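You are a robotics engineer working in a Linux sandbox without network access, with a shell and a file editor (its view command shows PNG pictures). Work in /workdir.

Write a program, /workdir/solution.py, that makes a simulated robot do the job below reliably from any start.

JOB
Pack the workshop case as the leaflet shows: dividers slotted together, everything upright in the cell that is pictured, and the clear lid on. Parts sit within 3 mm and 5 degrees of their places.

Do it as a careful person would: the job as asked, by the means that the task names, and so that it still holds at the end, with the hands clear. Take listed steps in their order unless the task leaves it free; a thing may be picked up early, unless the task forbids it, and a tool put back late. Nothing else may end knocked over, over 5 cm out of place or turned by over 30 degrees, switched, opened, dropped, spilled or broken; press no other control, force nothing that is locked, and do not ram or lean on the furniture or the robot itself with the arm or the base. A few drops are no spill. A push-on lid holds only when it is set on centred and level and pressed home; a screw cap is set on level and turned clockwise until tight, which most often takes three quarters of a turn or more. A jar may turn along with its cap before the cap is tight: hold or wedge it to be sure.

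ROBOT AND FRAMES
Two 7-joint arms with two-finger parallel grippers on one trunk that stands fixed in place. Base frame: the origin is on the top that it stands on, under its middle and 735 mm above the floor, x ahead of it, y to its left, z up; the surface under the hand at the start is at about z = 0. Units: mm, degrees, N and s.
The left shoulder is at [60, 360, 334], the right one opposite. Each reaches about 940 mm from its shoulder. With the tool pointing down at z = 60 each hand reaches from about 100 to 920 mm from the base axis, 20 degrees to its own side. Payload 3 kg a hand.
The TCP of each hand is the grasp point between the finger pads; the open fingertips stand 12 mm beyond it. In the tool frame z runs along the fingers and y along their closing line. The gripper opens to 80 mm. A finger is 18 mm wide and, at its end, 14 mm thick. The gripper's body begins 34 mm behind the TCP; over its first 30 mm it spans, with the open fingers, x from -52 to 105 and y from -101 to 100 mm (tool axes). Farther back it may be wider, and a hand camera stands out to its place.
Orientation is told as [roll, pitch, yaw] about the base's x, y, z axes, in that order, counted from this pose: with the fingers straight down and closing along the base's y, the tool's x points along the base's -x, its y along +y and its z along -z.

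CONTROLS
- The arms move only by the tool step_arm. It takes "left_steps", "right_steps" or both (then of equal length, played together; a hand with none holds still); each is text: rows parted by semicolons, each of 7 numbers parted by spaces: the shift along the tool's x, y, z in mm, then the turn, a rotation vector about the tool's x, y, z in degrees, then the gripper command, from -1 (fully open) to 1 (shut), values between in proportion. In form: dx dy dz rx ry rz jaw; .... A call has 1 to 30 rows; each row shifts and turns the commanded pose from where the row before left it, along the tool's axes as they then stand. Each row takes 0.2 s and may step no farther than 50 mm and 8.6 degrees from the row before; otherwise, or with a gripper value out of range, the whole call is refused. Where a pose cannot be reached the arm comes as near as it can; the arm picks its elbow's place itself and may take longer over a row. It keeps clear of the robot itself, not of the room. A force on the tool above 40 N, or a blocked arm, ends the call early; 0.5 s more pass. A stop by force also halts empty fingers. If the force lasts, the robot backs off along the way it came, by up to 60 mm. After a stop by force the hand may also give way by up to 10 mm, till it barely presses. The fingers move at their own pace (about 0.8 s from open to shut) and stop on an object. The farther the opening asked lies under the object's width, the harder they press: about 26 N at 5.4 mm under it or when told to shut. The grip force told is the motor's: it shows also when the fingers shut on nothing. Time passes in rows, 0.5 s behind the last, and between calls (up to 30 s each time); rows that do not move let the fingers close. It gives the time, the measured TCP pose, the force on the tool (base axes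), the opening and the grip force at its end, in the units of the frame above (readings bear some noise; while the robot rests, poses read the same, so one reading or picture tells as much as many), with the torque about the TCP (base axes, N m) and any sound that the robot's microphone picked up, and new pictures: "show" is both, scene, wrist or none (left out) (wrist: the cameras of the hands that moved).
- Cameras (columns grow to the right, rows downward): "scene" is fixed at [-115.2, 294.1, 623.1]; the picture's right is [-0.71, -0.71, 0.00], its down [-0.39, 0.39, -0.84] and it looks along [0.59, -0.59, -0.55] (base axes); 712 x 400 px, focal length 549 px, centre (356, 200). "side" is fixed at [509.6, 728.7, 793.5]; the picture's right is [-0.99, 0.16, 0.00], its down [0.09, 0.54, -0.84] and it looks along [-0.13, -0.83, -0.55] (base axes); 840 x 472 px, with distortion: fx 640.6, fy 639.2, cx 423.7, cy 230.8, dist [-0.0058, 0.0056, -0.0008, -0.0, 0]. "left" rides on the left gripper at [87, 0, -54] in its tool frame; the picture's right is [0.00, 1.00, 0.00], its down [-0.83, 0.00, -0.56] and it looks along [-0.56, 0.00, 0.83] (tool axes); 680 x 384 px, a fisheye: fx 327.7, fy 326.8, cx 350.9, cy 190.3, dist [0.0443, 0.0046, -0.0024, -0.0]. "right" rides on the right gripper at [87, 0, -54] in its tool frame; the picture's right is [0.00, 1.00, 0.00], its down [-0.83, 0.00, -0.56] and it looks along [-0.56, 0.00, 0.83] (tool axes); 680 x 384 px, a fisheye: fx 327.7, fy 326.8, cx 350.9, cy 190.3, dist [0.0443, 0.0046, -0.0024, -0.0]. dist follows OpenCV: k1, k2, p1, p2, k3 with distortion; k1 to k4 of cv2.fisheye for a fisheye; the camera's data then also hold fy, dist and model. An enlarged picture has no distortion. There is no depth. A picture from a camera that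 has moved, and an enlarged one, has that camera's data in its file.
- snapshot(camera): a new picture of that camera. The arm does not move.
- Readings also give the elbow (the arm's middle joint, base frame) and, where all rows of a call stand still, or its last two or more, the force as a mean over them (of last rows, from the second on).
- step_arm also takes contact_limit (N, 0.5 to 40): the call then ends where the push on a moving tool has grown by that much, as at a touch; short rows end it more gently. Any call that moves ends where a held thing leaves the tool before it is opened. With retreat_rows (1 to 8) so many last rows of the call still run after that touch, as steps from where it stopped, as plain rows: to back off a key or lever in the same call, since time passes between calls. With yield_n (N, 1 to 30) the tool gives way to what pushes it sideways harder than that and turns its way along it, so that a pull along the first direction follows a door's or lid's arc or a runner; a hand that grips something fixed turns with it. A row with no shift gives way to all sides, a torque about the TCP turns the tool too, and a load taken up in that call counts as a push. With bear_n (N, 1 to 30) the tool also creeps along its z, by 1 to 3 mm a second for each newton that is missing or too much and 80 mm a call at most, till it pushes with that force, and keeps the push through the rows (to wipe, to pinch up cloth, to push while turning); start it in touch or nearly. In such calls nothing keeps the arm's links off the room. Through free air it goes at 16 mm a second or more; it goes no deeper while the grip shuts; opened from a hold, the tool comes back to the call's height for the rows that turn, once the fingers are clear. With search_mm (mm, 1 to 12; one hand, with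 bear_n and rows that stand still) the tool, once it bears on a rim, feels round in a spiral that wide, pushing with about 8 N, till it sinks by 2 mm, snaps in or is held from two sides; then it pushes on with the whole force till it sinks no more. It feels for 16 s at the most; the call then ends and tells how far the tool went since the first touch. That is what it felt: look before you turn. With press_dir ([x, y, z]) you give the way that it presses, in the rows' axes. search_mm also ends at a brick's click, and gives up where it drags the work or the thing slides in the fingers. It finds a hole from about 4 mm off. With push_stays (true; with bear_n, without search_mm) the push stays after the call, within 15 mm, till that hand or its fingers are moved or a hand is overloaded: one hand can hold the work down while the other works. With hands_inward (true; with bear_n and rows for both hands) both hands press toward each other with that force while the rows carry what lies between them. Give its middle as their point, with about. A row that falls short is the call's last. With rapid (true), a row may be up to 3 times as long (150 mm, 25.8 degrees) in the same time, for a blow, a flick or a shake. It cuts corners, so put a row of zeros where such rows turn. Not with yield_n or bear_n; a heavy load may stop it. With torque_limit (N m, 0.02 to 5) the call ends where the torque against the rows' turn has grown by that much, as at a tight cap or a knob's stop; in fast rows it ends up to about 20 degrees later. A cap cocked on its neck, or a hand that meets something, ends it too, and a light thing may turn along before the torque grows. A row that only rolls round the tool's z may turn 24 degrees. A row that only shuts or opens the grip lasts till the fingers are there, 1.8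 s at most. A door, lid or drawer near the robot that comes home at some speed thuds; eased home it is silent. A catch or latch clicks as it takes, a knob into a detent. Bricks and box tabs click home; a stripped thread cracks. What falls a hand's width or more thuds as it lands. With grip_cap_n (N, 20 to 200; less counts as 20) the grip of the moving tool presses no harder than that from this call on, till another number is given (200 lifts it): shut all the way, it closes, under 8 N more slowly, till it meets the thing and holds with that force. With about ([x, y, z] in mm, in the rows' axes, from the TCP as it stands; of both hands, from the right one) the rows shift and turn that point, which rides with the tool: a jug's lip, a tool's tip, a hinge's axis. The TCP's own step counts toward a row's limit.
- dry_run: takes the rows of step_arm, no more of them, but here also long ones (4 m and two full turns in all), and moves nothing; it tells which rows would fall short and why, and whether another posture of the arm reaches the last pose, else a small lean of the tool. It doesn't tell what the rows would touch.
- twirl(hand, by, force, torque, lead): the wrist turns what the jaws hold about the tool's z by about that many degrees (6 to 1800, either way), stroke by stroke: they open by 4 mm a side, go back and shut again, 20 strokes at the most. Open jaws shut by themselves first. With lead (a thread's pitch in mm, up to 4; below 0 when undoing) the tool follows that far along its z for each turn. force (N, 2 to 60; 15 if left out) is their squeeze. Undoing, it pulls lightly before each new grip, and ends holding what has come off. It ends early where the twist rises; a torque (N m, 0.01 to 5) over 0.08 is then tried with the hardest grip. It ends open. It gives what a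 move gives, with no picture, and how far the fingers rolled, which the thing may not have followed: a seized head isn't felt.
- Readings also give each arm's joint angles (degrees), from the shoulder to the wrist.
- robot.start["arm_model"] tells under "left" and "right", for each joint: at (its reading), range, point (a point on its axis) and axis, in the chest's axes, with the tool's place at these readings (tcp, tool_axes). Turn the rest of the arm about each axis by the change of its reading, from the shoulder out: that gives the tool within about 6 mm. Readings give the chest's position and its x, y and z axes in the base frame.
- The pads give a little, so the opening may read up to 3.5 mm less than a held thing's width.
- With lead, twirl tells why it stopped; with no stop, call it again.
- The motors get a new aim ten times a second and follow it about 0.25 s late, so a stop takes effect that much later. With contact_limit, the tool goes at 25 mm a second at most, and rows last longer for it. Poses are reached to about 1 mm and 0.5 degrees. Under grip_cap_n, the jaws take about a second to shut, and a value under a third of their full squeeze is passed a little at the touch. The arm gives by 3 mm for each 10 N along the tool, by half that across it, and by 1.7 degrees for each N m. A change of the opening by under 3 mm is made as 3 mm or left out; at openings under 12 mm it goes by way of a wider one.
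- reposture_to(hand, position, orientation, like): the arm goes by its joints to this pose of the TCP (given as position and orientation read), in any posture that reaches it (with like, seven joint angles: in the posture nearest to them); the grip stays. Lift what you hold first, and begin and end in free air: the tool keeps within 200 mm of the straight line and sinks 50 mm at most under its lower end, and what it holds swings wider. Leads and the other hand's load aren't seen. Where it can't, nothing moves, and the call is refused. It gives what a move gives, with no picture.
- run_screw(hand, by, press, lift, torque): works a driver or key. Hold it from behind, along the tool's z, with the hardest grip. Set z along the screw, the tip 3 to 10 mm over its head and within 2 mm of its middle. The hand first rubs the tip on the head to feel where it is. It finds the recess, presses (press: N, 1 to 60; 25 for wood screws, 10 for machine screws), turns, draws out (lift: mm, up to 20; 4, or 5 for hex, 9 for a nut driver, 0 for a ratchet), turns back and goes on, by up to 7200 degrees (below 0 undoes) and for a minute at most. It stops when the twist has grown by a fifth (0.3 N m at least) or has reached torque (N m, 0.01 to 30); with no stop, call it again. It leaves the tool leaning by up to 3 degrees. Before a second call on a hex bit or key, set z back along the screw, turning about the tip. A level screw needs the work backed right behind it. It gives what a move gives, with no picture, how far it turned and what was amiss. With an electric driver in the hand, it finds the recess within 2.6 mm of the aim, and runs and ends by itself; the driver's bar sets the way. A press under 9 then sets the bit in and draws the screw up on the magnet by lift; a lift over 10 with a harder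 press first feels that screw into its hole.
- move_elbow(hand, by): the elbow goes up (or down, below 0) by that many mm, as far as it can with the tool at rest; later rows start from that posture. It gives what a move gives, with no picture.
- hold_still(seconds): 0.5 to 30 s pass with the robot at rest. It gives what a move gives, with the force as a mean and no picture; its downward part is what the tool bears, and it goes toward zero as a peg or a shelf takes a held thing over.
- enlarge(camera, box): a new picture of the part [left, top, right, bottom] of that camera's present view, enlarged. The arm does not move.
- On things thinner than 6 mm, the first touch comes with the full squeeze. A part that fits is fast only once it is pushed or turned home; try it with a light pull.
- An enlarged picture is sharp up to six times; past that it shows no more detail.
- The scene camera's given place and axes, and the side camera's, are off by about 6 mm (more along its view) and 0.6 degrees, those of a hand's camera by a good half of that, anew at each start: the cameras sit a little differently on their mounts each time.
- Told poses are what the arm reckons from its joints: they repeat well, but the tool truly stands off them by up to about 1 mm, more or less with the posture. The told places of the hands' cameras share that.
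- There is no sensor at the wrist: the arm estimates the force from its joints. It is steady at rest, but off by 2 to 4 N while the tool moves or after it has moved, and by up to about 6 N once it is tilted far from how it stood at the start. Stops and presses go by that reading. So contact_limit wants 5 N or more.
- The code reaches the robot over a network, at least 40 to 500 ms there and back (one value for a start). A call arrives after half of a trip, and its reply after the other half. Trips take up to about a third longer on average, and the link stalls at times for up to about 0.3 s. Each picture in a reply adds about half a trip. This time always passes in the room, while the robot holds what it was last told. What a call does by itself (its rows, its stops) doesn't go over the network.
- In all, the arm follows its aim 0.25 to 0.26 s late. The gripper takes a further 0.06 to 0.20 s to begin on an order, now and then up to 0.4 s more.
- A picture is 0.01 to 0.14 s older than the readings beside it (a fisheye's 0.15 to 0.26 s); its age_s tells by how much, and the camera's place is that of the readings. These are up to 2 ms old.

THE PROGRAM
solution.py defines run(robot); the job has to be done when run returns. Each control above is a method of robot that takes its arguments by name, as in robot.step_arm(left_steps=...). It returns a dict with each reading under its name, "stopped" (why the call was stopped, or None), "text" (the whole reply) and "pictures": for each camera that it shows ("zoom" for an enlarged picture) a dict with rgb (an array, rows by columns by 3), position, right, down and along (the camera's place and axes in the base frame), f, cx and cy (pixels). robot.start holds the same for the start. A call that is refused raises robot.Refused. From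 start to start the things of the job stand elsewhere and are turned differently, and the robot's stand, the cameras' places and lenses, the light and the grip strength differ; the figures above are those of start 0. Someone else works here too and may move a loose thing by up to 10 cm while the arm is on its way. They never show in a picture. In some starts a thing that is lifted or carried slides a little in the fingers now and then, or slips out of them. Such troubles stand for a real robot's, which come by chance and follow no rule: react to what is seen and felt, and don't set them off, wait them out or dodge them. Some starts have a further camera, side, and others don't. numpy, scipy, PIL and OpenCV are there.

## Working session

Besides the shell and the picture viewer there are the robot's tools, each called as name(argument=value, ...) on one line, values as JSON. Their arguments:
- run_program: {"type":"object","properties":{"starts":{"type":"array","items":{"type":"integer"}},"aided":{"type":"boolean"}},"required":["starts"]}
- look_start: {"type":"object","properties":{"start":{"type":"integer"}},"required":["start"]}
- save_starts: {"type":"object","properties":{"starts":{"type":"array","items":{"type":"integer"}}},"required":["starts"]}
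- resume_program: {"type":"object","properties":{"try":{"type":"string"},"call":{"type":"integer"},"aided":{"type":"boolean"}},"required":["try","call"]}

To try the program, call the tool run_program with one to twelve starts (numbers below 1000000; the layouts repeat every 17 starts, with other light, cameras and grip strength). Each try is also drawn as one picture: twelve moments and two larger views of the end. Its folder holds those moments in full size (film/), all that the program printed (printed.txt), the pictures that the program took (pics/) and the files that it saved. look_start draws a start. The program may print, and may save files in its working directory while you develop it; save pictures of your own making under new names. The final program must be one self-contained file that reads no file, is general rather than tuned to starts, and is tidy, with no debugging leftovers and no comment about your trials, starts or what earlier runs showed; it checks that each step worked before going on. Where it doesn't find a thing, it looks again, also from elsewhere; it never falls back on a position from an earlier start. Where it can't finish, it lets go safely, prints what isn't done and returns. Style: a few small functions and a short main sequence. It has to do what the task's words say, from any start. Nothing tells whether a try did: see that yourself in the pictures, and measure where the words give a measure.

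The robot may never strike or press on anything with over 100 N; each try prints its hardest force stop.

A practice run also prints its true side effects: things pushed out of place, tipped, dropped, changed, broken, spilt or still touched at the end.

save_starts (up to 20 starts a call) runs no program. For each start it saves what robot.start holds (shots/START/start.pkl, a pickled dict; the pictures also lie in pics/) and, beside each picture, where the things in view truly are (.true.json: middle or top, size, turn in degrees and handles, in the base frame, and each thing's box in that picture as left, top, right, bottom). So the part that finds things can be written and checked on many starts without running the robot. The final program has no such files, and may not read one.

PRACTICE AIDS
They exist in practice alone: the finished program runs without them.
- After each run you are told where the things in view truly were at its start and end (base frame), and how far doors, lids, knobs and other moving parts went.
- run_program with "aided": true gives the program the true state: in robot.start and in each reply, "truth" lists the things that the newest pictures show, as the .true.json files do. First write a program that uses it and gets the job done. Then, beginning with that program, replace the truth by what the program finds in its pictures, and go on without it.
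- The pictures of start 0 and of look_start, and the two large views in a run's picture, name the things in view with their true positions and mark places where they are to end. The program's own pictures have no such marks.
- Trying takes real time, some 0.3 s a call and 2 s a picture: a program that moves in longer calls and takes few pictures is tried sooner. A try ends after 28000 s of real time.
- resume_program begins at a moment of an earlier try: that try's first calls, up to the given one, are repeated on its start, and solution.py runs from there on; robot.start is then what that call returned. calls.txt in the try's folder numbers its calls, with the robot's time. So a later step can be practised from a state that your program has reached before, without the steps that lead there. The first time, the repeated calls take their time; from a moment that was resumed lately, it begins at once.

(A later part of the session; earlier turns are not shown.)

run_program(starts=[613,616,630,633,647,650,612,614,615,617,618,619])

```text
start 613: the program ran to its end; ended at 1567 s after 864 calls; force stops 1, the hardest at 42 N; side effects: none; picture: runs/055_start613/film.png
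truly, at the start (base frame, mm): workshop case middle [250.0, -363.0, 25.0], turned -89.0 degrees; long divider middle [343.0, -197.0, 22.0], turned 1.0 degrees; short divider middle [397.0, -146.0, 22.0], turned 1.0 degrees; short divider middle [396.0, -96.0, 22.0], turned 1.0 degrees; short divider middle [262.0, -148.0, 22.0], turned 1.0 degrees; pink note cube middle [437.0, -541.0, 31.0], turned -89.0 degrees; yellow note cube middle [273.0, -625.0, 31.0], turned -89.0 degrees; green note cube middle [187.0, -544.0, 31.0], turned -89.0 degrees; blue note cube middle [438.0, -623.0, 31.0], turned -89.0 degrees; pin tub middle [355.0, -624.0, 31.0], turned -89.0 degrees; timer middle [272.0, -543.0, 28.0], turned -89.0 degrees; magnet tub middle [171.0, -96.0, 31.0], turned -89.0 degrees; red sticker roll middle [354.0, -542.0, 19.0], turned -89.0 degrees; green sticker roll middle [188.0, -626.0, 19.0], turned -89.0 degrees; clear lid middle [410.0, -361.0, 37.0], turned -89.0 degrees; blue ink cartridge middle [487.0, 15.0, 60.0], turned -90.0 degrees
truly, at the end (base frame, mm): workshop case middle [273.0, -363.0, 25.0], turned -89.0 degrees; long divider middle [273.0, -363.0, 28.0], turned -89.0 degrees; short divider middle [272.0, -307.0, 28.0], turned 1.0 degrees; short divider middle [274.0, -420.0, 28.0], turned 1.0 degrees; short divider middle [273.0, -363.0, 28.0], turned 1.0 degrees; pink note cube middle [300.0, -278.0, 37.0], turned -89.0 degrees; yellow note cube middle [300.0, -334.0, 37.0], turned -178.0 degrees; green note cube middle [301.0, -391.0, 37.0], turned -89.0 degrees; blue note cube middle [303.0, -446.0, 37.0], turned 91.0 degrees; pin tub middle [243.0, -279.0, 37.0], turned -119.0 degrees; timer middle [243.0, -335.0, 34.0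], turned -89.0 degrees; magnet tub middle [246.0, -448.0, 37.0], turned -88.0 degrees; red sticker roll middle [246.0, -390.0, 25.0], turned -79.0 degrees; green sticker roll middle [247.0, -390.0, 50.0], turned -128.0 degrees; clear lid middle [272.0, -364.0, 63.0], turned -89.0 degrees; red barrel middle [487.0, 265.0, 55.0], turned -90.0 degrees
the short divider has left the hand
the green cube is not where it was looked for
The case is packed and its lid is on.

start 616: the program ran to its end; ended at 776 s after 465 calls; force stops 0; side effects: none; picture: runs/055_start616/film.png
truly, at the start (base frame, mm): workshop case middle [263.0, -375.0, 25.0], turned -88.0 degrees; long divider middle [353.0, -207.0, 22.0], turned 2.0 degrees; short divider middle [407.0, -156.0, 22.0], turned 2.0 degrees; short divider middle [406.0, -106.0, 22.0], turned 2.0 degrees; short divider middle [272.0, -160.0, 22.0], turned 2.0 degrees; pink note cube middle [453.0, -550.0, 31.0], turned -88.0 degrees; yellow note cube middle [291.0, -636.0, 31.0], turned -88.0 degrees; green note cube middle [204.0, -557.0, 31.0], turned -88.0 degrees; blue note cube middle [456.0, -631.0, 31.0], turned -88.0 degrees; pin tub middle [373.0, -634.0, 31.0], turned -88.0 degrees; timer middle [289.0, -554.0, 28.0], turned -88.0 degrees; magnet tub middle [181.0, -109.0, 31.0], turned -88.0 degrees; red sticker roll middle [370.0, -552.0, 19.0], turned -88.0 degrees; green sticker roll middle [206.0, -639.0, 19.0], turned -88.0 degrees; clear lid middle [423.0, -370.0, 37.0], turned -88.0 degrees; blue ink cartridge middle [487.0, 15.0, 60.0], turned -90.0 degrees
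truly, at the end (base frame, mm): workshop case middle [283.0, -374.0, 25.0], turned -89.0 degrees; long divider middle [283.0, -374.0, 28.0], turned -89.0 degrees; short divider middle [282.0, -318.0, 28.0], turned 1.0 degrees; short divider middle [283.0, -374.0, 28.0], turned 1.0 degrees; short divider middle [285.0, -430.0, 28.0], turned 2.0 degrees; pink note cube middle [308.0, -289.0, 37.0], turned -88.0 degrees; yellow note cube middle [310.0, -346.0, 37.0], turned -179.0 degrees; green note cube middle [312.0, -402.0, 37.0], turned -89.0 degrees; blue note cube middle [313.0, -458.0, 37.0], turned 91.0 degrees; pin tub middle [252.0, -290.0, 37.0], turned -133.0 degrees; timer middle [254.0, -346.0, 34.0], turned -89.0 degrees; magnet tub middle [256.0, -460.0, 37.0], turned -83.0 degrees; red sticker roll middle [254.0, -402.0, 25.0], turned -87.0 degrees; green sticker roll middle [256.0, -403.0, 47.0], turned -100.0 degrees; clear lid middle [283.0, -374.0, 63.0], turned -89.0 degrees; red barrel middle [487.0, 265.0, 55.0], turned -90.0 degrees
The case is packed and its lid is on.

start 630: the program ran to its end; ended at 754 s after 462 calls; force stops 0; side effects: none; picture: runs/055_start630/film.png
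truly, at the start (base frame, mm): workshop case middle [250.0, -363.0, 25.0], turned -89.0 degrees; long divider middle [343.0, -197.0, 22.0], turned 1.0 degrees; short divider middle [397.0, -146.0, 22.0], turned 1.0 degrees; short divider middle [396.0, -96.0, 22.0], turned 1.0 degrees; short divider middle [262.0, -148.0, 22.0], turned 1.0 degrees; pink note cube middle [437.0, -541.0, 31.0], turned -89.0 degrees; yellow note cube middle [273.0, -625.0, 31.0], turned -89.0 degrees; green note cube middle [187.0, -544.0, 31.0], turned -89.0 degrees; blue note cube middle [438.0, -623.0, 31.0], turned -89.0 degrees; pin tub middle [355.0, -624.0, 31.0], turned -89.0 degrees; timer middle [272.0, -543.0, 28.0], turned -89.0 degrees; magnet tub middle [171.0, -96.0, 31.0], turned -89.0 degrees; red sticker roll middle [354.0, -542.0, 19.0], turned -89.0 degrees; green sticker roll middle [188.0, -626.0, 19.0], turned -89.0 degrees; clear lid middle [410.0, -361.0, 37.0], turned -89.0 degrees; blue ink cartridge middle [487.0, 15.0, 60.0], turned -90.0 degrees
truly, at the end (base frame, mm): workshop case middle [273.0, -365.0, 25.0], turned -89.0 degrees; long divider middle [274.0, -365.0, 28.0], turned -89.0 degrees; short divider middle [272.0, -308.0, 28.0], turned 1.0 degrees; short divider middle [275.0, -421.0, 28.0], turned 1.0 degrees; short divider middle [274.0, -365.0, 28.0], turned 1.0 degrees; pink note cube middle [300.0, -280.0, 37.0], turned -89.0 degrees; yellow note cube middle [300.0, -336.0, 37.0], turned -179.0 degrees; green note cube middle [303.0, -392.0, 37.0], turned -89.0 degrees; blue note cube middle [303.0, -448.0, 37.0], turned 91.0 degrees; pin tub middle [243.0, -281.0, 37.0], turned -118.0 degrees; timer middle [244.0, -337.0, 34.0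], turned -89.0 degrees; magnet tub middle [249.0, -450.0, 37.0], turned -88.0 degrees; red sticker roll middle [247.0, -393.0, 25.0], turned -88.0 degrees; green sticker roll middle [247.0, -393.0, 47.0], turned -88.0 degrees; clear lid middle [273.0, -365.0, 63.0], turned -89.0 degrees; red barrel middle [487.0, 265.0, 55.0], turned -90.0 degrees
The case is packed and its lid is on.

start 633: the program ran to its end; ended at 1010 s after 653 calls; force stops 0; side effects: none; picture: runs/055_start633/film.png
truly, at the start (base frame, mm): workshop case middle [263.0, -375.0, 25.0], turned -88.0 degrees; long divider middle [353.0, -207.0, 22.0], turned 2.0 degrees; short divider middle [407.0, -156.0, 22.0], turned 2.0 degrees; short divider middle [406.0, -106.0, 22.0], turned 2.0 degrees; short divider middle [272.0, -160.0, 22.0], turned 2.0 degrees; pink note cube middle [453.0, -550.0, 31.0], turned -88.0 degrees; yellow note cube middle [291.0, -636.0, 31.0], turned -88.0 degrees; green note cube middle [204.0, -557.0, 31.0], turned -88.0 degrees; blue note cube middle [456.0, -631.0, 31.0], turned -88.0 degrees; pin tub middle [373.0, -634.0, 31.0], turned -88.0 degrees; timer middle [289.0, -554.0, 28.0], turned -88.0 degrees; magnet tub middle [181.0, -109.0, 31.0], turned -88.0 degrees; red sticker roll middle [370.0, -552.0, 19.0], turned -88.0 degrees; green sticker roll middle [206.0, -639.0, 19.0], turned -88.0 degrees; clear lid middle [423.0, -370.0, 37.0], turned -88.0 degrees; blue ink cartridge middle [487.0, 15.0, 60.0], turned -90.0 degrees
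truly, at the end (base frame, mm): workshop case middle [286.0, -350.0, 25.0], turned -92.0 degrees; long divider middle [286.0, -351.0, 28.0], turned -92.0 degrees; short divider middle [286.0, -350.0, 28.0], turned -2.0 degrees; short divider middle [284.0, -406.0, 28.0], turned -2.0 degrees; short divider middle [288.0, -295.0, 28.0], turned -2.0 degrees; pink note cube middle [317.0, -268.0, 37.0], turned -92.0 degrees; yellow note cube middle [314.0, -323.0, 37.0], turned 178.0 degrees; green note cube middle [313.0, -379.0, 37.0], turned -92.0 degrees; blue note cube middle [311.0, -435.0, 37.0], turned 88.0 degrees; pin tub middle [260.0, -265.0, 37.0], turned -136.0 degrees; timer middle [258.0, -322.0, 34.0], turned -92.0 degrees; magnet tub middle [254.0, -434.0, 37.0], turned -96.0 degrees; red sticker roll middle [256.0, -378.0, 25.0], turned -137.0 degrees; green sticker roll middle [258.0, -379.0, 47.0], turned -92.0 degrees; clear lid middle [286.0, -350.0, 63.0], turned -92.0 degrees; red barrel middle [487.0, 265.0, 55.0], turned -90.0 degrees
the case is not where it was looked for
the case has been moved
the long divider does not go in
The case is packed and its lid is on.

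start 647: the program ran to its end; ended at 767 s after 528 calls; force stops 0; side effects: none; picture: runs/055_start647/film.png
truly, at the start (base frame, mm): workshop case middle [250.0, -363.0, 25.0], turned -89.0 degrees; long divider middle [343.0, -197.0, 22.0], turned 1.0 degrees; short divider middle [397.0, -146.0, 22.0], turned 1.0 degrees; short divider middle [396.0, -96.0, 22.0], turned 1.0 degrees; short divider middle [262.0, -148.0, 22.0], turned 1.0 degrees; pink note cube middle [437.0, -541.0, 31.0], turned -89.0 degrees; yellow note cube middle [273.0, -625.0, 31.0], turned -89.0 degrees; green note cube middle [187.0, -544.0, 31.0], turned -89.0 degrees; blue note cube middle [438.0, -623.0, 31.0], turned -89.0 degrees; pin tub middle [355.0, -624.0, 31.0], turned -89.0 degrees; timer middle [272.0, -543.0, 28.0], turned -89.0 degrees; magnet tub middle [171.0, -96.0, 31.0], turned -89.0 degrees; red sticker roll middle [354.0, -542.0, 19.0], turned -89.0 degrees; green sticker roll middle [188.0, -626.0, 19.0], turned -89.0 degrees; clear lid middle [410.0, -361.0, 37.0], turned -89.0 degrees; blue ink cartridge middle [487.0, 15.0, 60.0], turned -90.0 degrees
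truly, at the end (base frame, mm): workshop case middle [272.0, -364.0, 25.0], turned -90.0 degrees; long divider middle [272.0, -364.0, 28.0], turned -90.0 degrees; short divider middle [272.0, -308.0, 28.0], turned 0.0 degrees; short divider middle [272.0, -364.0, 28.0], turned 0.0 degrees; short divider middle [273.0, -420.0, 28.0], turned 0.0 degrees; pink note cube middle [300.0, -280.0, 37.0], turned -90.0 degrees; yellow note cube middle [301.0, -335.0, 37.0], turned -180.0 degrees; green note cube middle [300.0, -392.0, 37.0], turned -90.0 degrees; blue note cube middle [300.0, -447.0, 37.0], turned 90.0 degrees; pin tub middle [243.0, -280.0, 37.0], turned -120.0 degrees; timer middle [244.0, -336.0, 34.0], turned -90.0 degrees; magnet tub middle [245.0, -449.0, 37.0], turned -90.0 degrees; red sticker roll middle [244.0, -392.0, 25.0], turned -90.0 degrees; green sticker roll middle [245.0, -392.0, 47.0], turned -90.0 degrees; clear lid middle [273.0, -365.0, 63.0], turned -90.0 degrees; red barrel middle [487.0, 265.0, 55.0], turned -90.0 degrees
the red roll has left the hand
The case is packed and its lid is on.

start 650: the program ran to its end; ended at 774 s after 509 calls; force stops 0; side effects: none; picture: runs/055_start650/film.png
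truly, at the start (base frame, mm): workshop case middle [263.0, -375.0, 25.0], turned -88.0 degrees; long divider middle [353.0, -207.0, 22.0], turned 2.0 degrees; short divider middle [407.0, -156.0, 22.0], turned 2.0 degrees; short divider middle [406.0, -106.0, 22.0], turned 2.0 degrees; short divider middle [272.0, -160.0, 22.0], turned 2.0 degrees; pink note cube middle [453.0, -550.0, 31.0], turned -88.0 degrees; yellow note cube middle [291.0, -636.0, 31.0], turned -88.0 degrees; green note cube middle [204.0, -557.0, 31.0], turned -88.0 degrees; blue note cube middle [456.0, -631.0, 31.0], turned -88.0 degrees; pin tub middle [373.0, -634.0, 31.0], turned -88.0 degrees; timer middle [289.0, -554.0, 28.0], turned -88.0 degrees; magnet tub middle [181.0, -109.0, 31.0], turned -88.0 degrees; red sticker roll middle [370.0, -552.0, 19.0], turned -88.0 degrees; green sticker roll middle [206.0, -639.0, 19.0], turned -88.0 degrees; clear lid middle [423.0, -370.0, 37.0], turned -88.0 degrees; green work board middle [323.0, -373.0, 9.0], turned -88.0 degrees
truly, at the end (base frame, mm): workshop case middle [283.0, -375.0, 25.0], turned -89.0 degrees; long divider middle [283.0, -375.0, 28.0], turned -89.0 degrees; short divider middle [284.0, -375.0, 28.0], turned 1.0 degrees; short divider middle [284.0, -431.0, 28.0], turned 2.0 degrees; short divider middle [283.0, -319.0, 28.0], turned 1.0 degrees; pink note cube middle [309.0, -290.0, 37.0], turned -89.0 degrees; yellow note cube middle [311.0, -345.0, 37.0], turned -179.0 degrees; green note cube middle [312.0, -403.0, 37.0], turned -89.0 degrees; blue note cube middle [313.0, -459.0, 37.0], turned 91.0 degrees; pin tub middle [254.0, -292.0, 37.0], turned -132.0 degrees; timer middle [254.0, -346.0, 34.0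], turned -89.0 degrees; magnet tub middle [256.0, -459.0, 37.0], turned -84.0 degrees; red sticker roll middle [255.0, -403.0, 25.0], turned -87.0 degrees; green sticker roll middle [254.0, -402.0, 47.0], turned -84.0 degrees; clear lid middle [283.0, -375.0, 63.0], turned -89.0 degrees; red barrel middle [487.0, 265.0, 55.0], turned -90.0 degrees
the yellow cube is not where it was looked for
the lid has been moved
The case is packed and its lid is on.

start 612: the program ran to its end; ended at 915 s after 534 calls; force stops 0; side effects: none; picture: runs/055_start612/film.png
truly, at the start (base frame, mm): workshop case middle [307.0, -370.0, 25.0], turned -90.0 degrees; long divider middle [402.0, -205.0, 22.0], turned 0.0 degrees; short divider middle [457.0, -155.0, 22.0], turned 0.0 degrees; short divider middle [457.0, -105.0, 22.0], turned 0.0 degrees; short divider middle [322.0, -155.0, 22.0], turned 0.0 degrees; pink note cube middle [492.0, -550.0, 31.0], turned -90.0 degrees; yellow note cube middle [327.0, -632.0, 31.0], turned -90.0 degrees; green note cube middle [242.0, -550.0, 31.0], turned -90.0 degrees; blue note cube middle [492.0, -632.0, 31.0], turned -90.0 degrees; pin tub middle [409.0, -632.0, 31.0], turned -90.0 degrees; timer middle [327.0, -550.0, 28.0], turned -90.0 degrees; magnet tub middle [232.0, -102.0, 31.0], turned -90.0 degrees; red sticker roll middle [409.0, -550.0, 19.0], turned -90.0 degrees; green sticker roll middle [242.0, -632.0, 19.0], turned -90.0 degrees; clear lid middle [467.0, -370.0, 37.0], turned -90.0 degrees; blue ink cartridge middle [487.0, 15.0, 60.0], turned -90.0 degrees
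truly, at the end (base frame, mm): workshop case middle [306.0, -371.0, 25.0], turned -91.0 degrees; long divider middle [306.0, -371.0, 28.0], turned -91.0 degrees; short divider middle [307.0, -315.0, 28.0], turned 0.0 degrees; short divider middle [305.0, -427.0, 28.0], turned -1.0 degrees; short divider middle [306.0, -371.0, 28.0], turned -1.0 degrees; pink note cube middle [335.0, -288.0, 37.0], turned -91.0 degrees; yellow note cube middle [335.0, -344.0, 37.0], turned -91.0 degrees; green note cube middle [333.0, -399.0, 37.0], turned -91.0 degrees; blue note cube middle [332.0, -455.0, 37.0], turned 89.0 degrees; pin tub middle [278.0, -286.0, 37.0], turned -96.0 degrees; timer middle [278.0, -343.0, 34.0], turned -92.0 degrees; magnet tub middle [277.0, -455.0, 37.0], turned -86.0 degrees; red sticker roll middle [276.0, -398.0, 25.0], turned -91.0 degrees; green sticker roll middle [278.0, -398.0, 47.0], turned -94.0 degrees; clear lid middle [306.0, -372.0, 63.0], turned -91.0 degrees; red barrel middle [487.0, 265.0, 55.0], turned -90.0 degrees
the pin tub is not where it was looked for
the pin tub has left the hand
The case is packed and its lid is on.

start 614: the program ran to its end; ended at 614 s after 451 calls; force stops 0; side effects: none; picture: runs/055_start614/film.png
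truly, at the start (base frame, mm): workshop case middle [287.0, -369.0, 25.0], turned -89.0 degrees; long divider middle [379.0, -203.0, 22.0], turned 1.0 degrees; short divider middle [433.0, -152.0, 22.0], turned 1.0 degrees; short divider middle [432.0, -102.0, 22.0], turned 1.0 degrees; short divider middle [298.0, -154.0, 22.0], turned 1.0 degrees; pink note cube middle [475.0, -546.0, 31.0], turned -89.0 degrees; yellow note cube middle [312.0, -631.0, 31.0], turned -89.0 degrees; green note cube middle [225.0, -550.0, 31.0], turned -89.0 degrees; blue note cube middle [477.0, -628.0, 31.0], turned -89.0 degrees; pin tub middle [394.0, -629.0, 31.0], turned -89.0 degrees; timer middle [310.0, -549.0, 28.0], turned -89.0 degrees; magnet tub middle [207.0, -103.0, 31.0], turned -89.0 degrees; red sticker roll middle [392.0, -547.0, 19.0], turned -89.0 degrees; green sticker roll middle [227.0, -632.0, 19.0], turned -89.0 degrees; clear lid middle [447.0, -366.0, 37.0], turned -89.0 degrees; blue ink cartridge middle [487.0, 15.0, 60.0], turned -90.0 degrees
truly, at the end (base frame, mm): workshop case middle [286.0, -370.0, 25.0], turned -90.0 degrees; long divider middle [286.0, -370.0, 28.0], turned -90.0 degrees; short divider middle [285.0, -314.0, 28.0], turned 0.0 degrees; short divider middle [286.0, -370.0, 28.0], turned 0.0 degrees; short divider middle [287.0, -426.0, 28.0], turned 0.0 degrees; pink note cube middle [314.0, -286.0, 37.0], turned -90.0 degrees; yellow note cube middle [313.0, -342.0, 37.0], turned -180.0 degrees; green note cube middle [314.0, -398.0, 37.0], turned -90.0 degrees; blue note cube middle [314.0, -453.0, 37.0], turned 90.0 degrees; pin tub middle [258.0, -286.0, 37.0], turned -133.0 degrees; timer middle [257.0, -342.0,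 34.0], turned -90.0 degrees; magnet tub middle [257.0, -454.0, 37.0], turned -88.0 degrees; red sticker roll middle [258.0, -397.0, 25.0], turned -88.0 degrees; green sticker roll middle [259.0, -397.0, 47.0], turned -89.0 degrees; clear lid middle [286.0, -370.0, 63.0], turned -90.0 degrees; red barrel middle [487.0, 265.0, 55.0], turned -90.0 degrees
The case is packed and its lid is on.

start 615: the program ran to its end; ended at 613 s after 451 calls; force stops 0; side effects: none; picture: runs/055_start615/film.png
truly, at the start (base frame, mm): workshop case middle [298.0, -374.0, 25.0], turned -88.0 degrees; long divider middle [389.0, -207.0, 22.0], turned 2.0 degrees; short divider middle [442.0, -155.0, 22.0], turned 2.0 degrees; short divider middle [441.0, -105.0, 22.0], turned 2.0 degrees; short divider middle [307.0, -159.0, 22.0], turned 2.0 degrees; pink note cube middle [488.0, -549.0, 31.0], turned -88.0 degrees; yellow note cube middle [326.0, -636.0, 31.0], turned -88.0 degrees; green note cube middle [238.0, -556.0, 31.0], turned -88.0 degrees; blue note cube middle [490.0, -631.0, 31.0], turned -88.0 degrees; pin tub middle [407.0, -633.0, 31.0], turned -88.0 degrees; timer middle [323.0, -554.0, 28.0], turned -88.0 degrees; magnet tub middle [216.0, -109.0, 31.0], turned -88.0 degrees; red sticker roll middle [405.0, -551.0, 19.0], turned -88.0 degrees; green sticker roll middle [241.0, -638.0, 19.0], turned -88.0 degrees; clear lid middle [458.0, -370.0, 37.0], turned -88.0 degrees; blue ink cartridge middle [487.0, 15.0, 60.0], turned -90.0 degrees
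truly, at the end (base frame, mm): workshop case middle [297.0, -375.0, 25.0], turned -88.0 degrees; long divider middle [297.0, -375.0, 28.0], turned -88.0 degrees; short divider middle [297.0, -375.0, 28.0], turned 2.0 degrees; short divider middle [299.0, -431.0, 28.0], turned 2.0 degrees; short divider middle [295.0, -319.0, 28.0], turned 2.0 degrees; pink note cube middle [324.0, -290.0, 37.0], turned -88.0 degrees; yellow note cube middle [324.0, -346.0, 37.0], turned -178.0 degrees; green note cube middle [326.0, -402.0, 37.0], turned -89.0 degrees; blue note cube middle [326.0, -458.0, 37.0], turned 2.0 degrees; pin tub middle [267.0, -292.0, 37.0], turned -117.0 degrees; timer middle [268.0, -347.0, 34.0], turned -88.0 degrees; magnet tub middle [270.0, -459.0, 37.0], turned -82.0 degrees; red sticker roll middle [270.0, -404.0, 25.0], turned -87.0 degrees; green sticker roll middle [269.0, -403.0, 47.0], turned -119.0 degrees; clear lid middle [297.0, -374.0, 63.0], turned -88.0 degrees; red barrel middle [487.0, 265.0, 55.0], turned -90.0 degrees
The case is packed and its lid is on.

start 617: the program ran to its end; ended at 751 s after 468 calls; force stops 0; side effects: none; picture: runs/055_start617/film.png
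truly, at the start (base frame, mm): workshop case middle [290.0, -374.0, 25.0], turned -89.0 degrees; long divider middle [382.0, -208.0, 22.0], turned 1.0 degrees; short divider middle [436.0, -157.0, 22.0], turned 1.0 degrees; short divider middle [435.0, -107.0, 22.0], turned 1.0 degrees; short divider middle [301.0, -159.0, 22.0], turned 1.0 degrees; pink note cube middle [478.0, -551.0, 31.0], turned -89.0 degrees; yellow note cube middle [315.0, -636.0, 31.0], turned -89.0 degrees; green note cube middle [228.0, -556.0, 31.0], turned -89.0 degrees; blue note cube middle [480.0, -633.0, 31.0], turned -89.0 degrees; pin tub middle [397.0, -635.0, 31.0], turned -89.0 degrees; timer middle [313.0, -554.0, 28.0], turned -89.0 degrees; magnet tub middle [210.0, -108.0, 31.0], turned -89.0 degrees; red sticker roll middle [395.0, -553.0, 19.0], turned -89.0 degrees; green sticker roll middle [230.0, -638.0, 19.0], turned -89.0 degrees; clear lid middle [450.0, -372.0, 37.0], turned -89.0 degrees; green work board middle [350.0, -373.0, 9.0], turned -89.0 degrees
truly, at the end (base frame, mm): workshop case middle [289.0, -375.0, 25.0], turned -89.0 degrees; long divider middle [289.0, -375.0, 28.0], turned -89.0 degrees; short divider middle [288.0, -319.0, 28.0], turned 1.0 degrees; short divider middle [289.0, -375.0, 28.0], turned 1.0 degrees; short divider middle [290.0, -431.0, 28.0], turned 1.0 degrees; pink note cube middle [315.0, -290.0, 37.0], turned -88.0 degrees; yellow note cube middle [316.0, -346.0, 37.0], turned -179.0 degrees; green note cube middle [318.0, -402.0, 37.0], turned -89.0 degrees; blue note cube middle [318.0, -458.0, 37.0], turned 91.0 degrees; pin tub middle [259.0, -292.0, 37.0], turned -133.0 degrees; timer middle [259.0, -347.0, 34.0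], turned -89.0 degrees; magnet tub middle [261.0, -460.0, 37.0], turned -88.0 degrees; red sticker roll middle [260.0, -403.0, 25.0], turned -88.0 degrees; green sticker roll middle [261.0, -403.0, 47.0], turned -115.0 degrees; clear lid middle [288.0, -375.0, 63.0], turned -89.0 degrees; red barrel middle [487.0, 265.0, 55.0], turned -90.0 degrees
the blue cube has been moved
The case is packed and its lid is on.

start 618: the program ran to its end; ended at 861 s after 488 calls; force stops 0; side effects: none; picture: runs/055_start618/film.png
truly, at the start (base frame, mm): workshop case middle [307.0, -370.0, 25.0], turned -90.0 degrees; long divider middle [402.0, -205.0, 22.0], turned 0.0 degrees; short divider middle [457.0, -155.0, 22.0], turned 0.0 degrees; short divider middle [457.0, -105.0, 22.0], turned 0.0 degrees; short divider middle [322.0, -155.0, 22.0], turned 0.0 degrees; pink note cube middle [492.0, -550.0, 31.0], turned -90.0 degrees; yellow note cube middle [327.0, -632.0, 31.0], turned -90.0 degrees; green note cube middle [242.0, -550.0, 31.0], turned -90.0 degrees; blue note cube middle [492.0, -632.0, 31.0], turned -90.0 degrees; pin tub middle [409.0, -632.0, 31.0], turned -90.0 degrees; timer middle [327.0, -550.0, 28.0], turned -90.0 degrees; magnet tub middle [232.0, -102.0, 31.0], turned -90.0 degrees; red sticker roll middle [409.0, -550.0, 19.0], turned -90.0 degrees; green sticker roll middle [242.0, -632.0, 19.0], turned -90.0 degrees; clear lid middle [467.0, -370.0, 37.0], turned -90.0 degrees; blue ink cartridge middle [487.0, 15.0, 60.0], turned -90.0 degrees
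truly, at the end (base frame, mm): workshop case middle [305.0, -370.0, 25.0], turned -90.0 degrees; long divider middle [305.0, -370.0, 28.0], turned -90.0 degrees; short divider middle [305.0, -370.0, 28.0], turned 0.0 degrees; short divider middle [305.0, -426.0, 28.0], turned 0.0 degrees; short divider middle [305.0, -314.0, 28.0], turned 0.0 degrees; pink note cube middle [333.0, -287.0, 37.0], turned -90.0 degrees; yellow note cube middle [333.0, -342.0, 37.0], turned -90.0 degrees; green note cube middle [333.0, -398.0, 37.0], turned -90.0 degrees; blue note cube middle [333.0, -454.0, 37.0], turned 0.0 degrees; pin tub middle [278.0, -287.0, 37.0], turned -135.0 degrees; timer middle [276.0, -342.0, 34.0], turned -90.0 degrees; magnet tub middle [276.0, -454.0, 37.0], turned -77.0 degrees; red sticker roll middle [278.0, -398.0, 25.0], turned -90.0 degrees; green sticker roll middle [277.0, -397.0, 47.0], turned -123.0 degrees; clear lid middle [305.0, -371.0, 63.0], turned -90.0 degrees; red barrel middle [487.0, 265.0, 55.0], turned -90.0 degrees
the lid is not where it was looked for
The case is packed and its lid is on.

start 619: the program ran to its end; ended at 767 s after 452 calls; force stops 0; side effects: none; picture: runs/055_start619/film.png
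truly, at the start (base frame, mm): workshop case middle [307.0, -370.0, 25.0], turned -90.0 degrees; long divider middle [402.0, -205.0, 22.0], turned 0.0 degrees; short divider middle [457.0, -155.0, 22.0], turned 0.0 degrees; short divider middle [457.0, -105.0, 22.0], turned 0.0 degrees; short divider middle [322.0, -155.0, 22.0], turned 0.0 degrees; pink note cube middle [492.0, -550.0, 31.0], turned -90.0 degrees; yellow note cube middle [327.0, -632.0, 31.0], turned -90.0 degrees; green note cube middle [242.0, -550.0, 31.0], turned -90.0 degrees; blue note cube middle [492.0, -632.0, 31.0], turned -90.0 degrees; pin tub middle [409.0, -632.0, 31.0], turned -90.0 degrees; timer middle [327.0, -550.0, 28.0], turned -90.0 degrees; magnet tub middle [232.0, -102.0, 31.0], turned -90.0 degrees; red sticker roll middle [409.0, -550.0, 19.0], turned -90.0 degrees; green sticker roll middle [242.0, -632.0, 19.0], turned -90.0 degrees; clear lid middle [467.0, -370.0, 37.0], turned -90.0 degrees; blue ink cartridge middle [487.0, 15.0, 60.0], turned -90.0 degrees
truly, at the end (base frame, mm): workshop case middle [306.0, -372.0, 25.0], turned -90.0 degrees; long divider middle [306.0, -372.0, 28.0], turned -90.0 degrees; short divider middle [307.0, -315.0, 28.0], turned 0.0 degrees; short divider middle [307.0, -427.0, 28.0], turned 0.0 degrees; short divider middle [307.0, -371.0, 28.0], turned 0.0 degrees; pink note cube middle [333.0, -287.0, 37.0], turned -90.0 degrees; yellow note cube middle [336.0, -343.0, 37.0], turned -90.0 degrees; green note cube middle [335.0, -399.0, 37.0], turned -90.0 degrees; blue note cube middle [334.0, -455.0, 37.0], turned 0.0 degrees; pin tub middle [280.0, -287.0, 37.0], turned -122.0 degrees; timer middle [279.0, -343.0, 34.0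], turned -90.0 degrees; magnet tub middle [278.0, -456.0, 37.0], turned -90.0 degrees; red sticker roll middle [279.0, -399.0, 25.0], turned -90.0 degrees; green sticker roll middle [278.0, -399.0, 47.0], turned -117.0 degrees; clear lid middle [306.0, -372.0, 63.0], turned -90.0 degrees; red barrel middle [487.0, 265.0, 55.0], turned -90.0 degrees
The case is packed and its lid is on.
```

```bash
cd /workdir; cat v/meas.py; cat v/strip2.py; ls runs/055_start613/pics/*zoom.png | tail -12 | xargs -n1 basename | tr '\n' ' '; grep -n -i "stop" runs/055_start613/calls.txt | head -5; tail -3 runs/055_start613/calls.txt
```

```text
"""meas.py run...: offsets of the near-row parts in the case, measured in each picture that shows the case"""
import sys, json, glob, re
exec(''.join(open(f'src/{n}.py').read() for n in ('1_things', '2_vision', '3_arm', '4_plan', '5_job')))
note = lambda *a: None
np.set_printoptions(precision=1, suppress=True, linewidth=220, sign='+', floatmode='fixed')
CASE = {}
for f in ('v/end046.py', 'v/end047.py'):
    for m in re.finditer(r'^(\d+): \((\d+),(-\d+),(-\d+),', open(f).read(), re.M): CASE[int(m[1])] = [int(m[k]) for k in (2, 3, 4)]
def load(f):
    d = json.load(open(f)); d['rgb'] = cv2.imread(f[:-5] + '.png')[..., ::-1]
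    return View(d, np.eye(4), [])
for run in sys.argv[1:]:
    print('==', run); s = Scene(); x, y, yaw = CASE[int(run.split('start')[1])]
    for f in sorted(glob.glob(f'runs/{run}/pics/*_zoom.json'))[-27:]:
        v = load(f); s.case.pose = frame(x, y, 42, yaw=yaw)
        if v.share(s.case, s.case.pose) < .6: continue
        s.packed = s.parts[:10]
        for p in s.parts: p.pose = s.case.pose @ p.place
        c = s.case_seen(v); pose = refind(v, c, 10, ROUGHLY, (-4, 0, 4), .3)
        if pose is None: continue
        pose, sup = fit(v, c.at(pose), pose, ROUGHLY); out = []
        for k in (8, 10, 11, 12):
            p = s.parts[k]; q, su = fit(v, p, pose @ p.place, np.array([4, 4, .1, .1, .1, 1]))
            out.append('%s %s' % (p.name[:6], '%s %.1f (%.2f)' % (figures(inv(pose @ p.place) @ q)[:2], norm(figures(inv(pose @ p.place) @ q)[:2]), su) if su > .55 else ' ' * 22))
        print(f.split('/')[-1][:3], 'case %.2f' % sup, figures(pose)[[0, 1, 5]], ' | '.join(out))
"""strip2.py run first last out: the program's own pictures"""
import cv2, numpy as np, glob, sys, json
run, a, b = sys.argv[1], int(sys.argv[2]), int(sys.argv[3]); S = 320
fs = [f for f in sorted(glob.glob(f'runs/{run}/pics/*_zoom.png')) if a <= int(f.split('/')[-1][:3]) <= b]
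ims = []
for f in fs:
    im = cv2.imread(f); s = min(S / im.shape[1], S / im.shape[0]); im = cv2.resize(im, None, fx=s, fy=s, interpolation=cv2.INTER_AREA)
    c = np.zeros((S, S, 3), np.uint8); c[:im.shape[0], :im.shape[1]] = np.clip(im * 1.4, 0, 255)
    cv2.putText(c, f.split('/')[-1][:3], (4, 18), 0, .6, (0, 0, 255), 2); ims.append(c)
ims += [np.zeros((S, S, 3), np.uint8)] * (-len(ims) % 6)
cv2.imwrite(sys.argv[4], np.vstack([np.hstack(ims[i:i + 6]) for i in range(0, len(ims), 6)]))
865_zoom.png 875_zoom.png 877_zoom.png 880_zoom.png 882_zoom.png 889_zoom.png 894_zoom.png 904_zoom.png 906_zoom.png 909_zoom.png 911_zoom.png 919_zoom.png 862 1559.6 s step_arm
863 1560.3 s step_arm
864 1566.5 s step_arm
```

View /workdir/runs/055_start613/film.png

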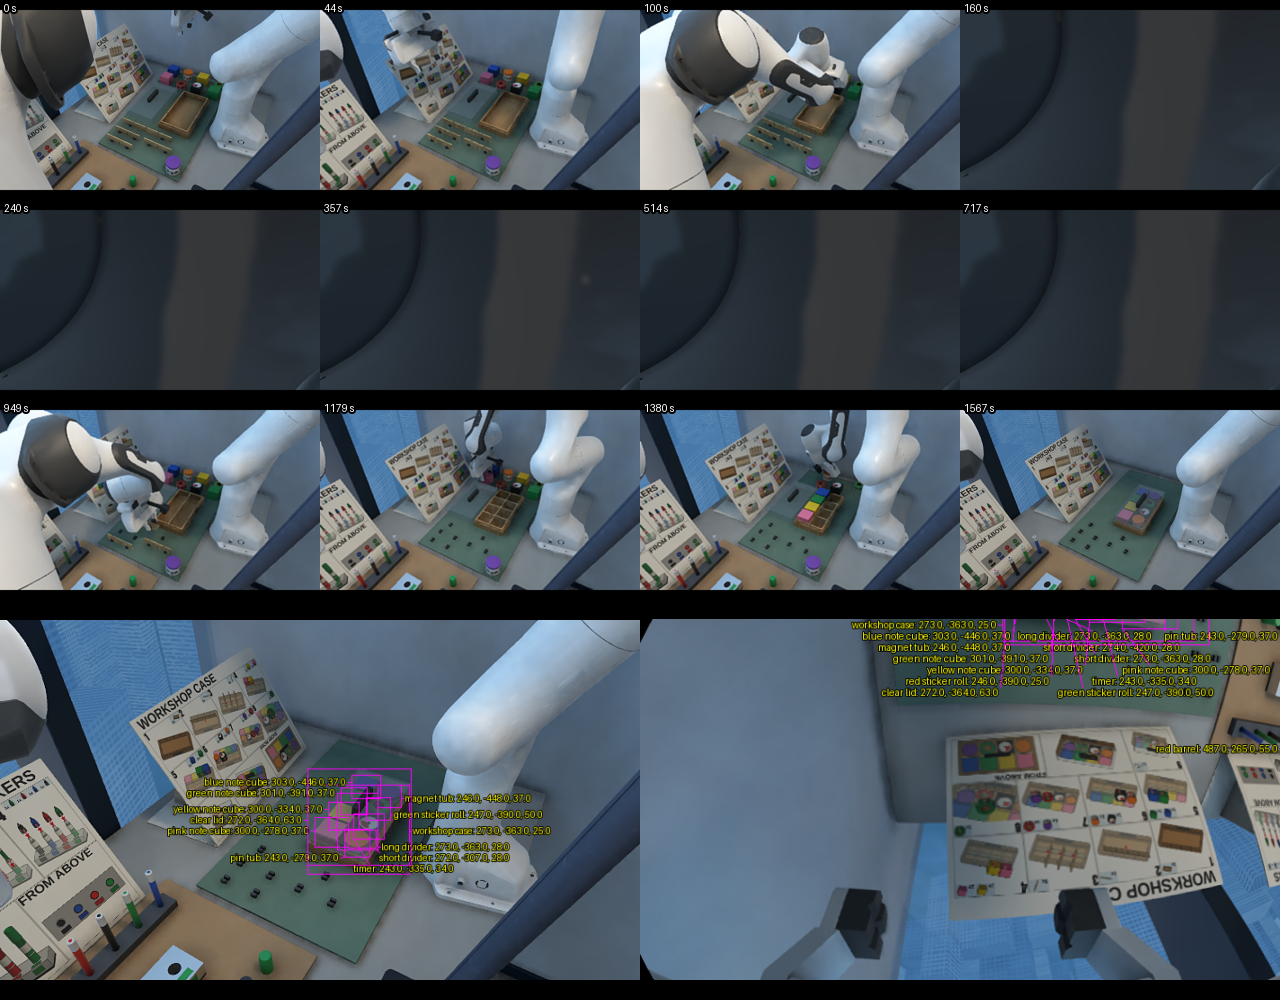

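```bash
cd /workdir && cat runs/055_start613/printed.txt | head -60 && ls runs/055_start613/pics | tail -40 && cat v/strip2.py
```

```text
the short divider has left the hand
the green cube is not where it was looked for
The case is packed and its lid is on.
827_zoom.json
827_zoom.png
835_zoom.json
835_zoom.png
838_zoom.json
838_zoom.png
848_zoom.json
848_zoom.png
850_zoom.json
850_zoom.png
853_zoom.json
853_zoom.png
855_zoom.json
855_zoom.png
862_zoom.json
862_zoom.png
865_zoom.json
865_zoom.png
875_zoom.json
875_zoom.png
877_zoom.json
877_zoom.png
880_zoom.json
880_zoom.png
882_zoom.json
882_zoom.png
889_zoom.json
889_zoom.png
894_zoom.json
894_zoom.png
904_zoom.json
904_zoom.png
906_zoom.json
906_zoom.png
909_zoom.json
909_zoom.png
911_zoom.json
911_zoom.png
919_zoom.json
919_zoom.png
"""strip2.py run first last out: the program's own pictures"""
import cv2, numpy as np, glob, sys, json
run, a, b = sys.argv[1], int(sys.argv[2]), int(sys.argv[3]); S = 320
fs = [f for f in sorted(glob.glob(f'runs/{run}/pics/*_zoom.png')) if a <= int(f.split('/')[-1][:3]) <= b]
ims = []
for f in fs:
    im = cv2.imread(f); s = min(S / im.shape[1], S / im.shape[0]); im = cv2.resize(im, None, fx=s, fy=s, interpolation=cv2.INTER_AREA)
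    c = np.zeros((S, S, 3), np.uint8); c[:im.shape[0], :im.shape[1]] = np.clip(im * 1.4, 0, 255)
    cv2.putText(c, f.split('/')[-1][:3], (4, 18), 0, .6, (0, 0, 255), 2); ims.append(c)
ims += [np.zeros((S, S, 3), np.uint8)] * (-len(ims) % 6)
cv2.imwrite(sys.argv[4], np.vstack([np.hstack(ims[i:i + 6]) for i in range(0, len(ims), 6)]))
```

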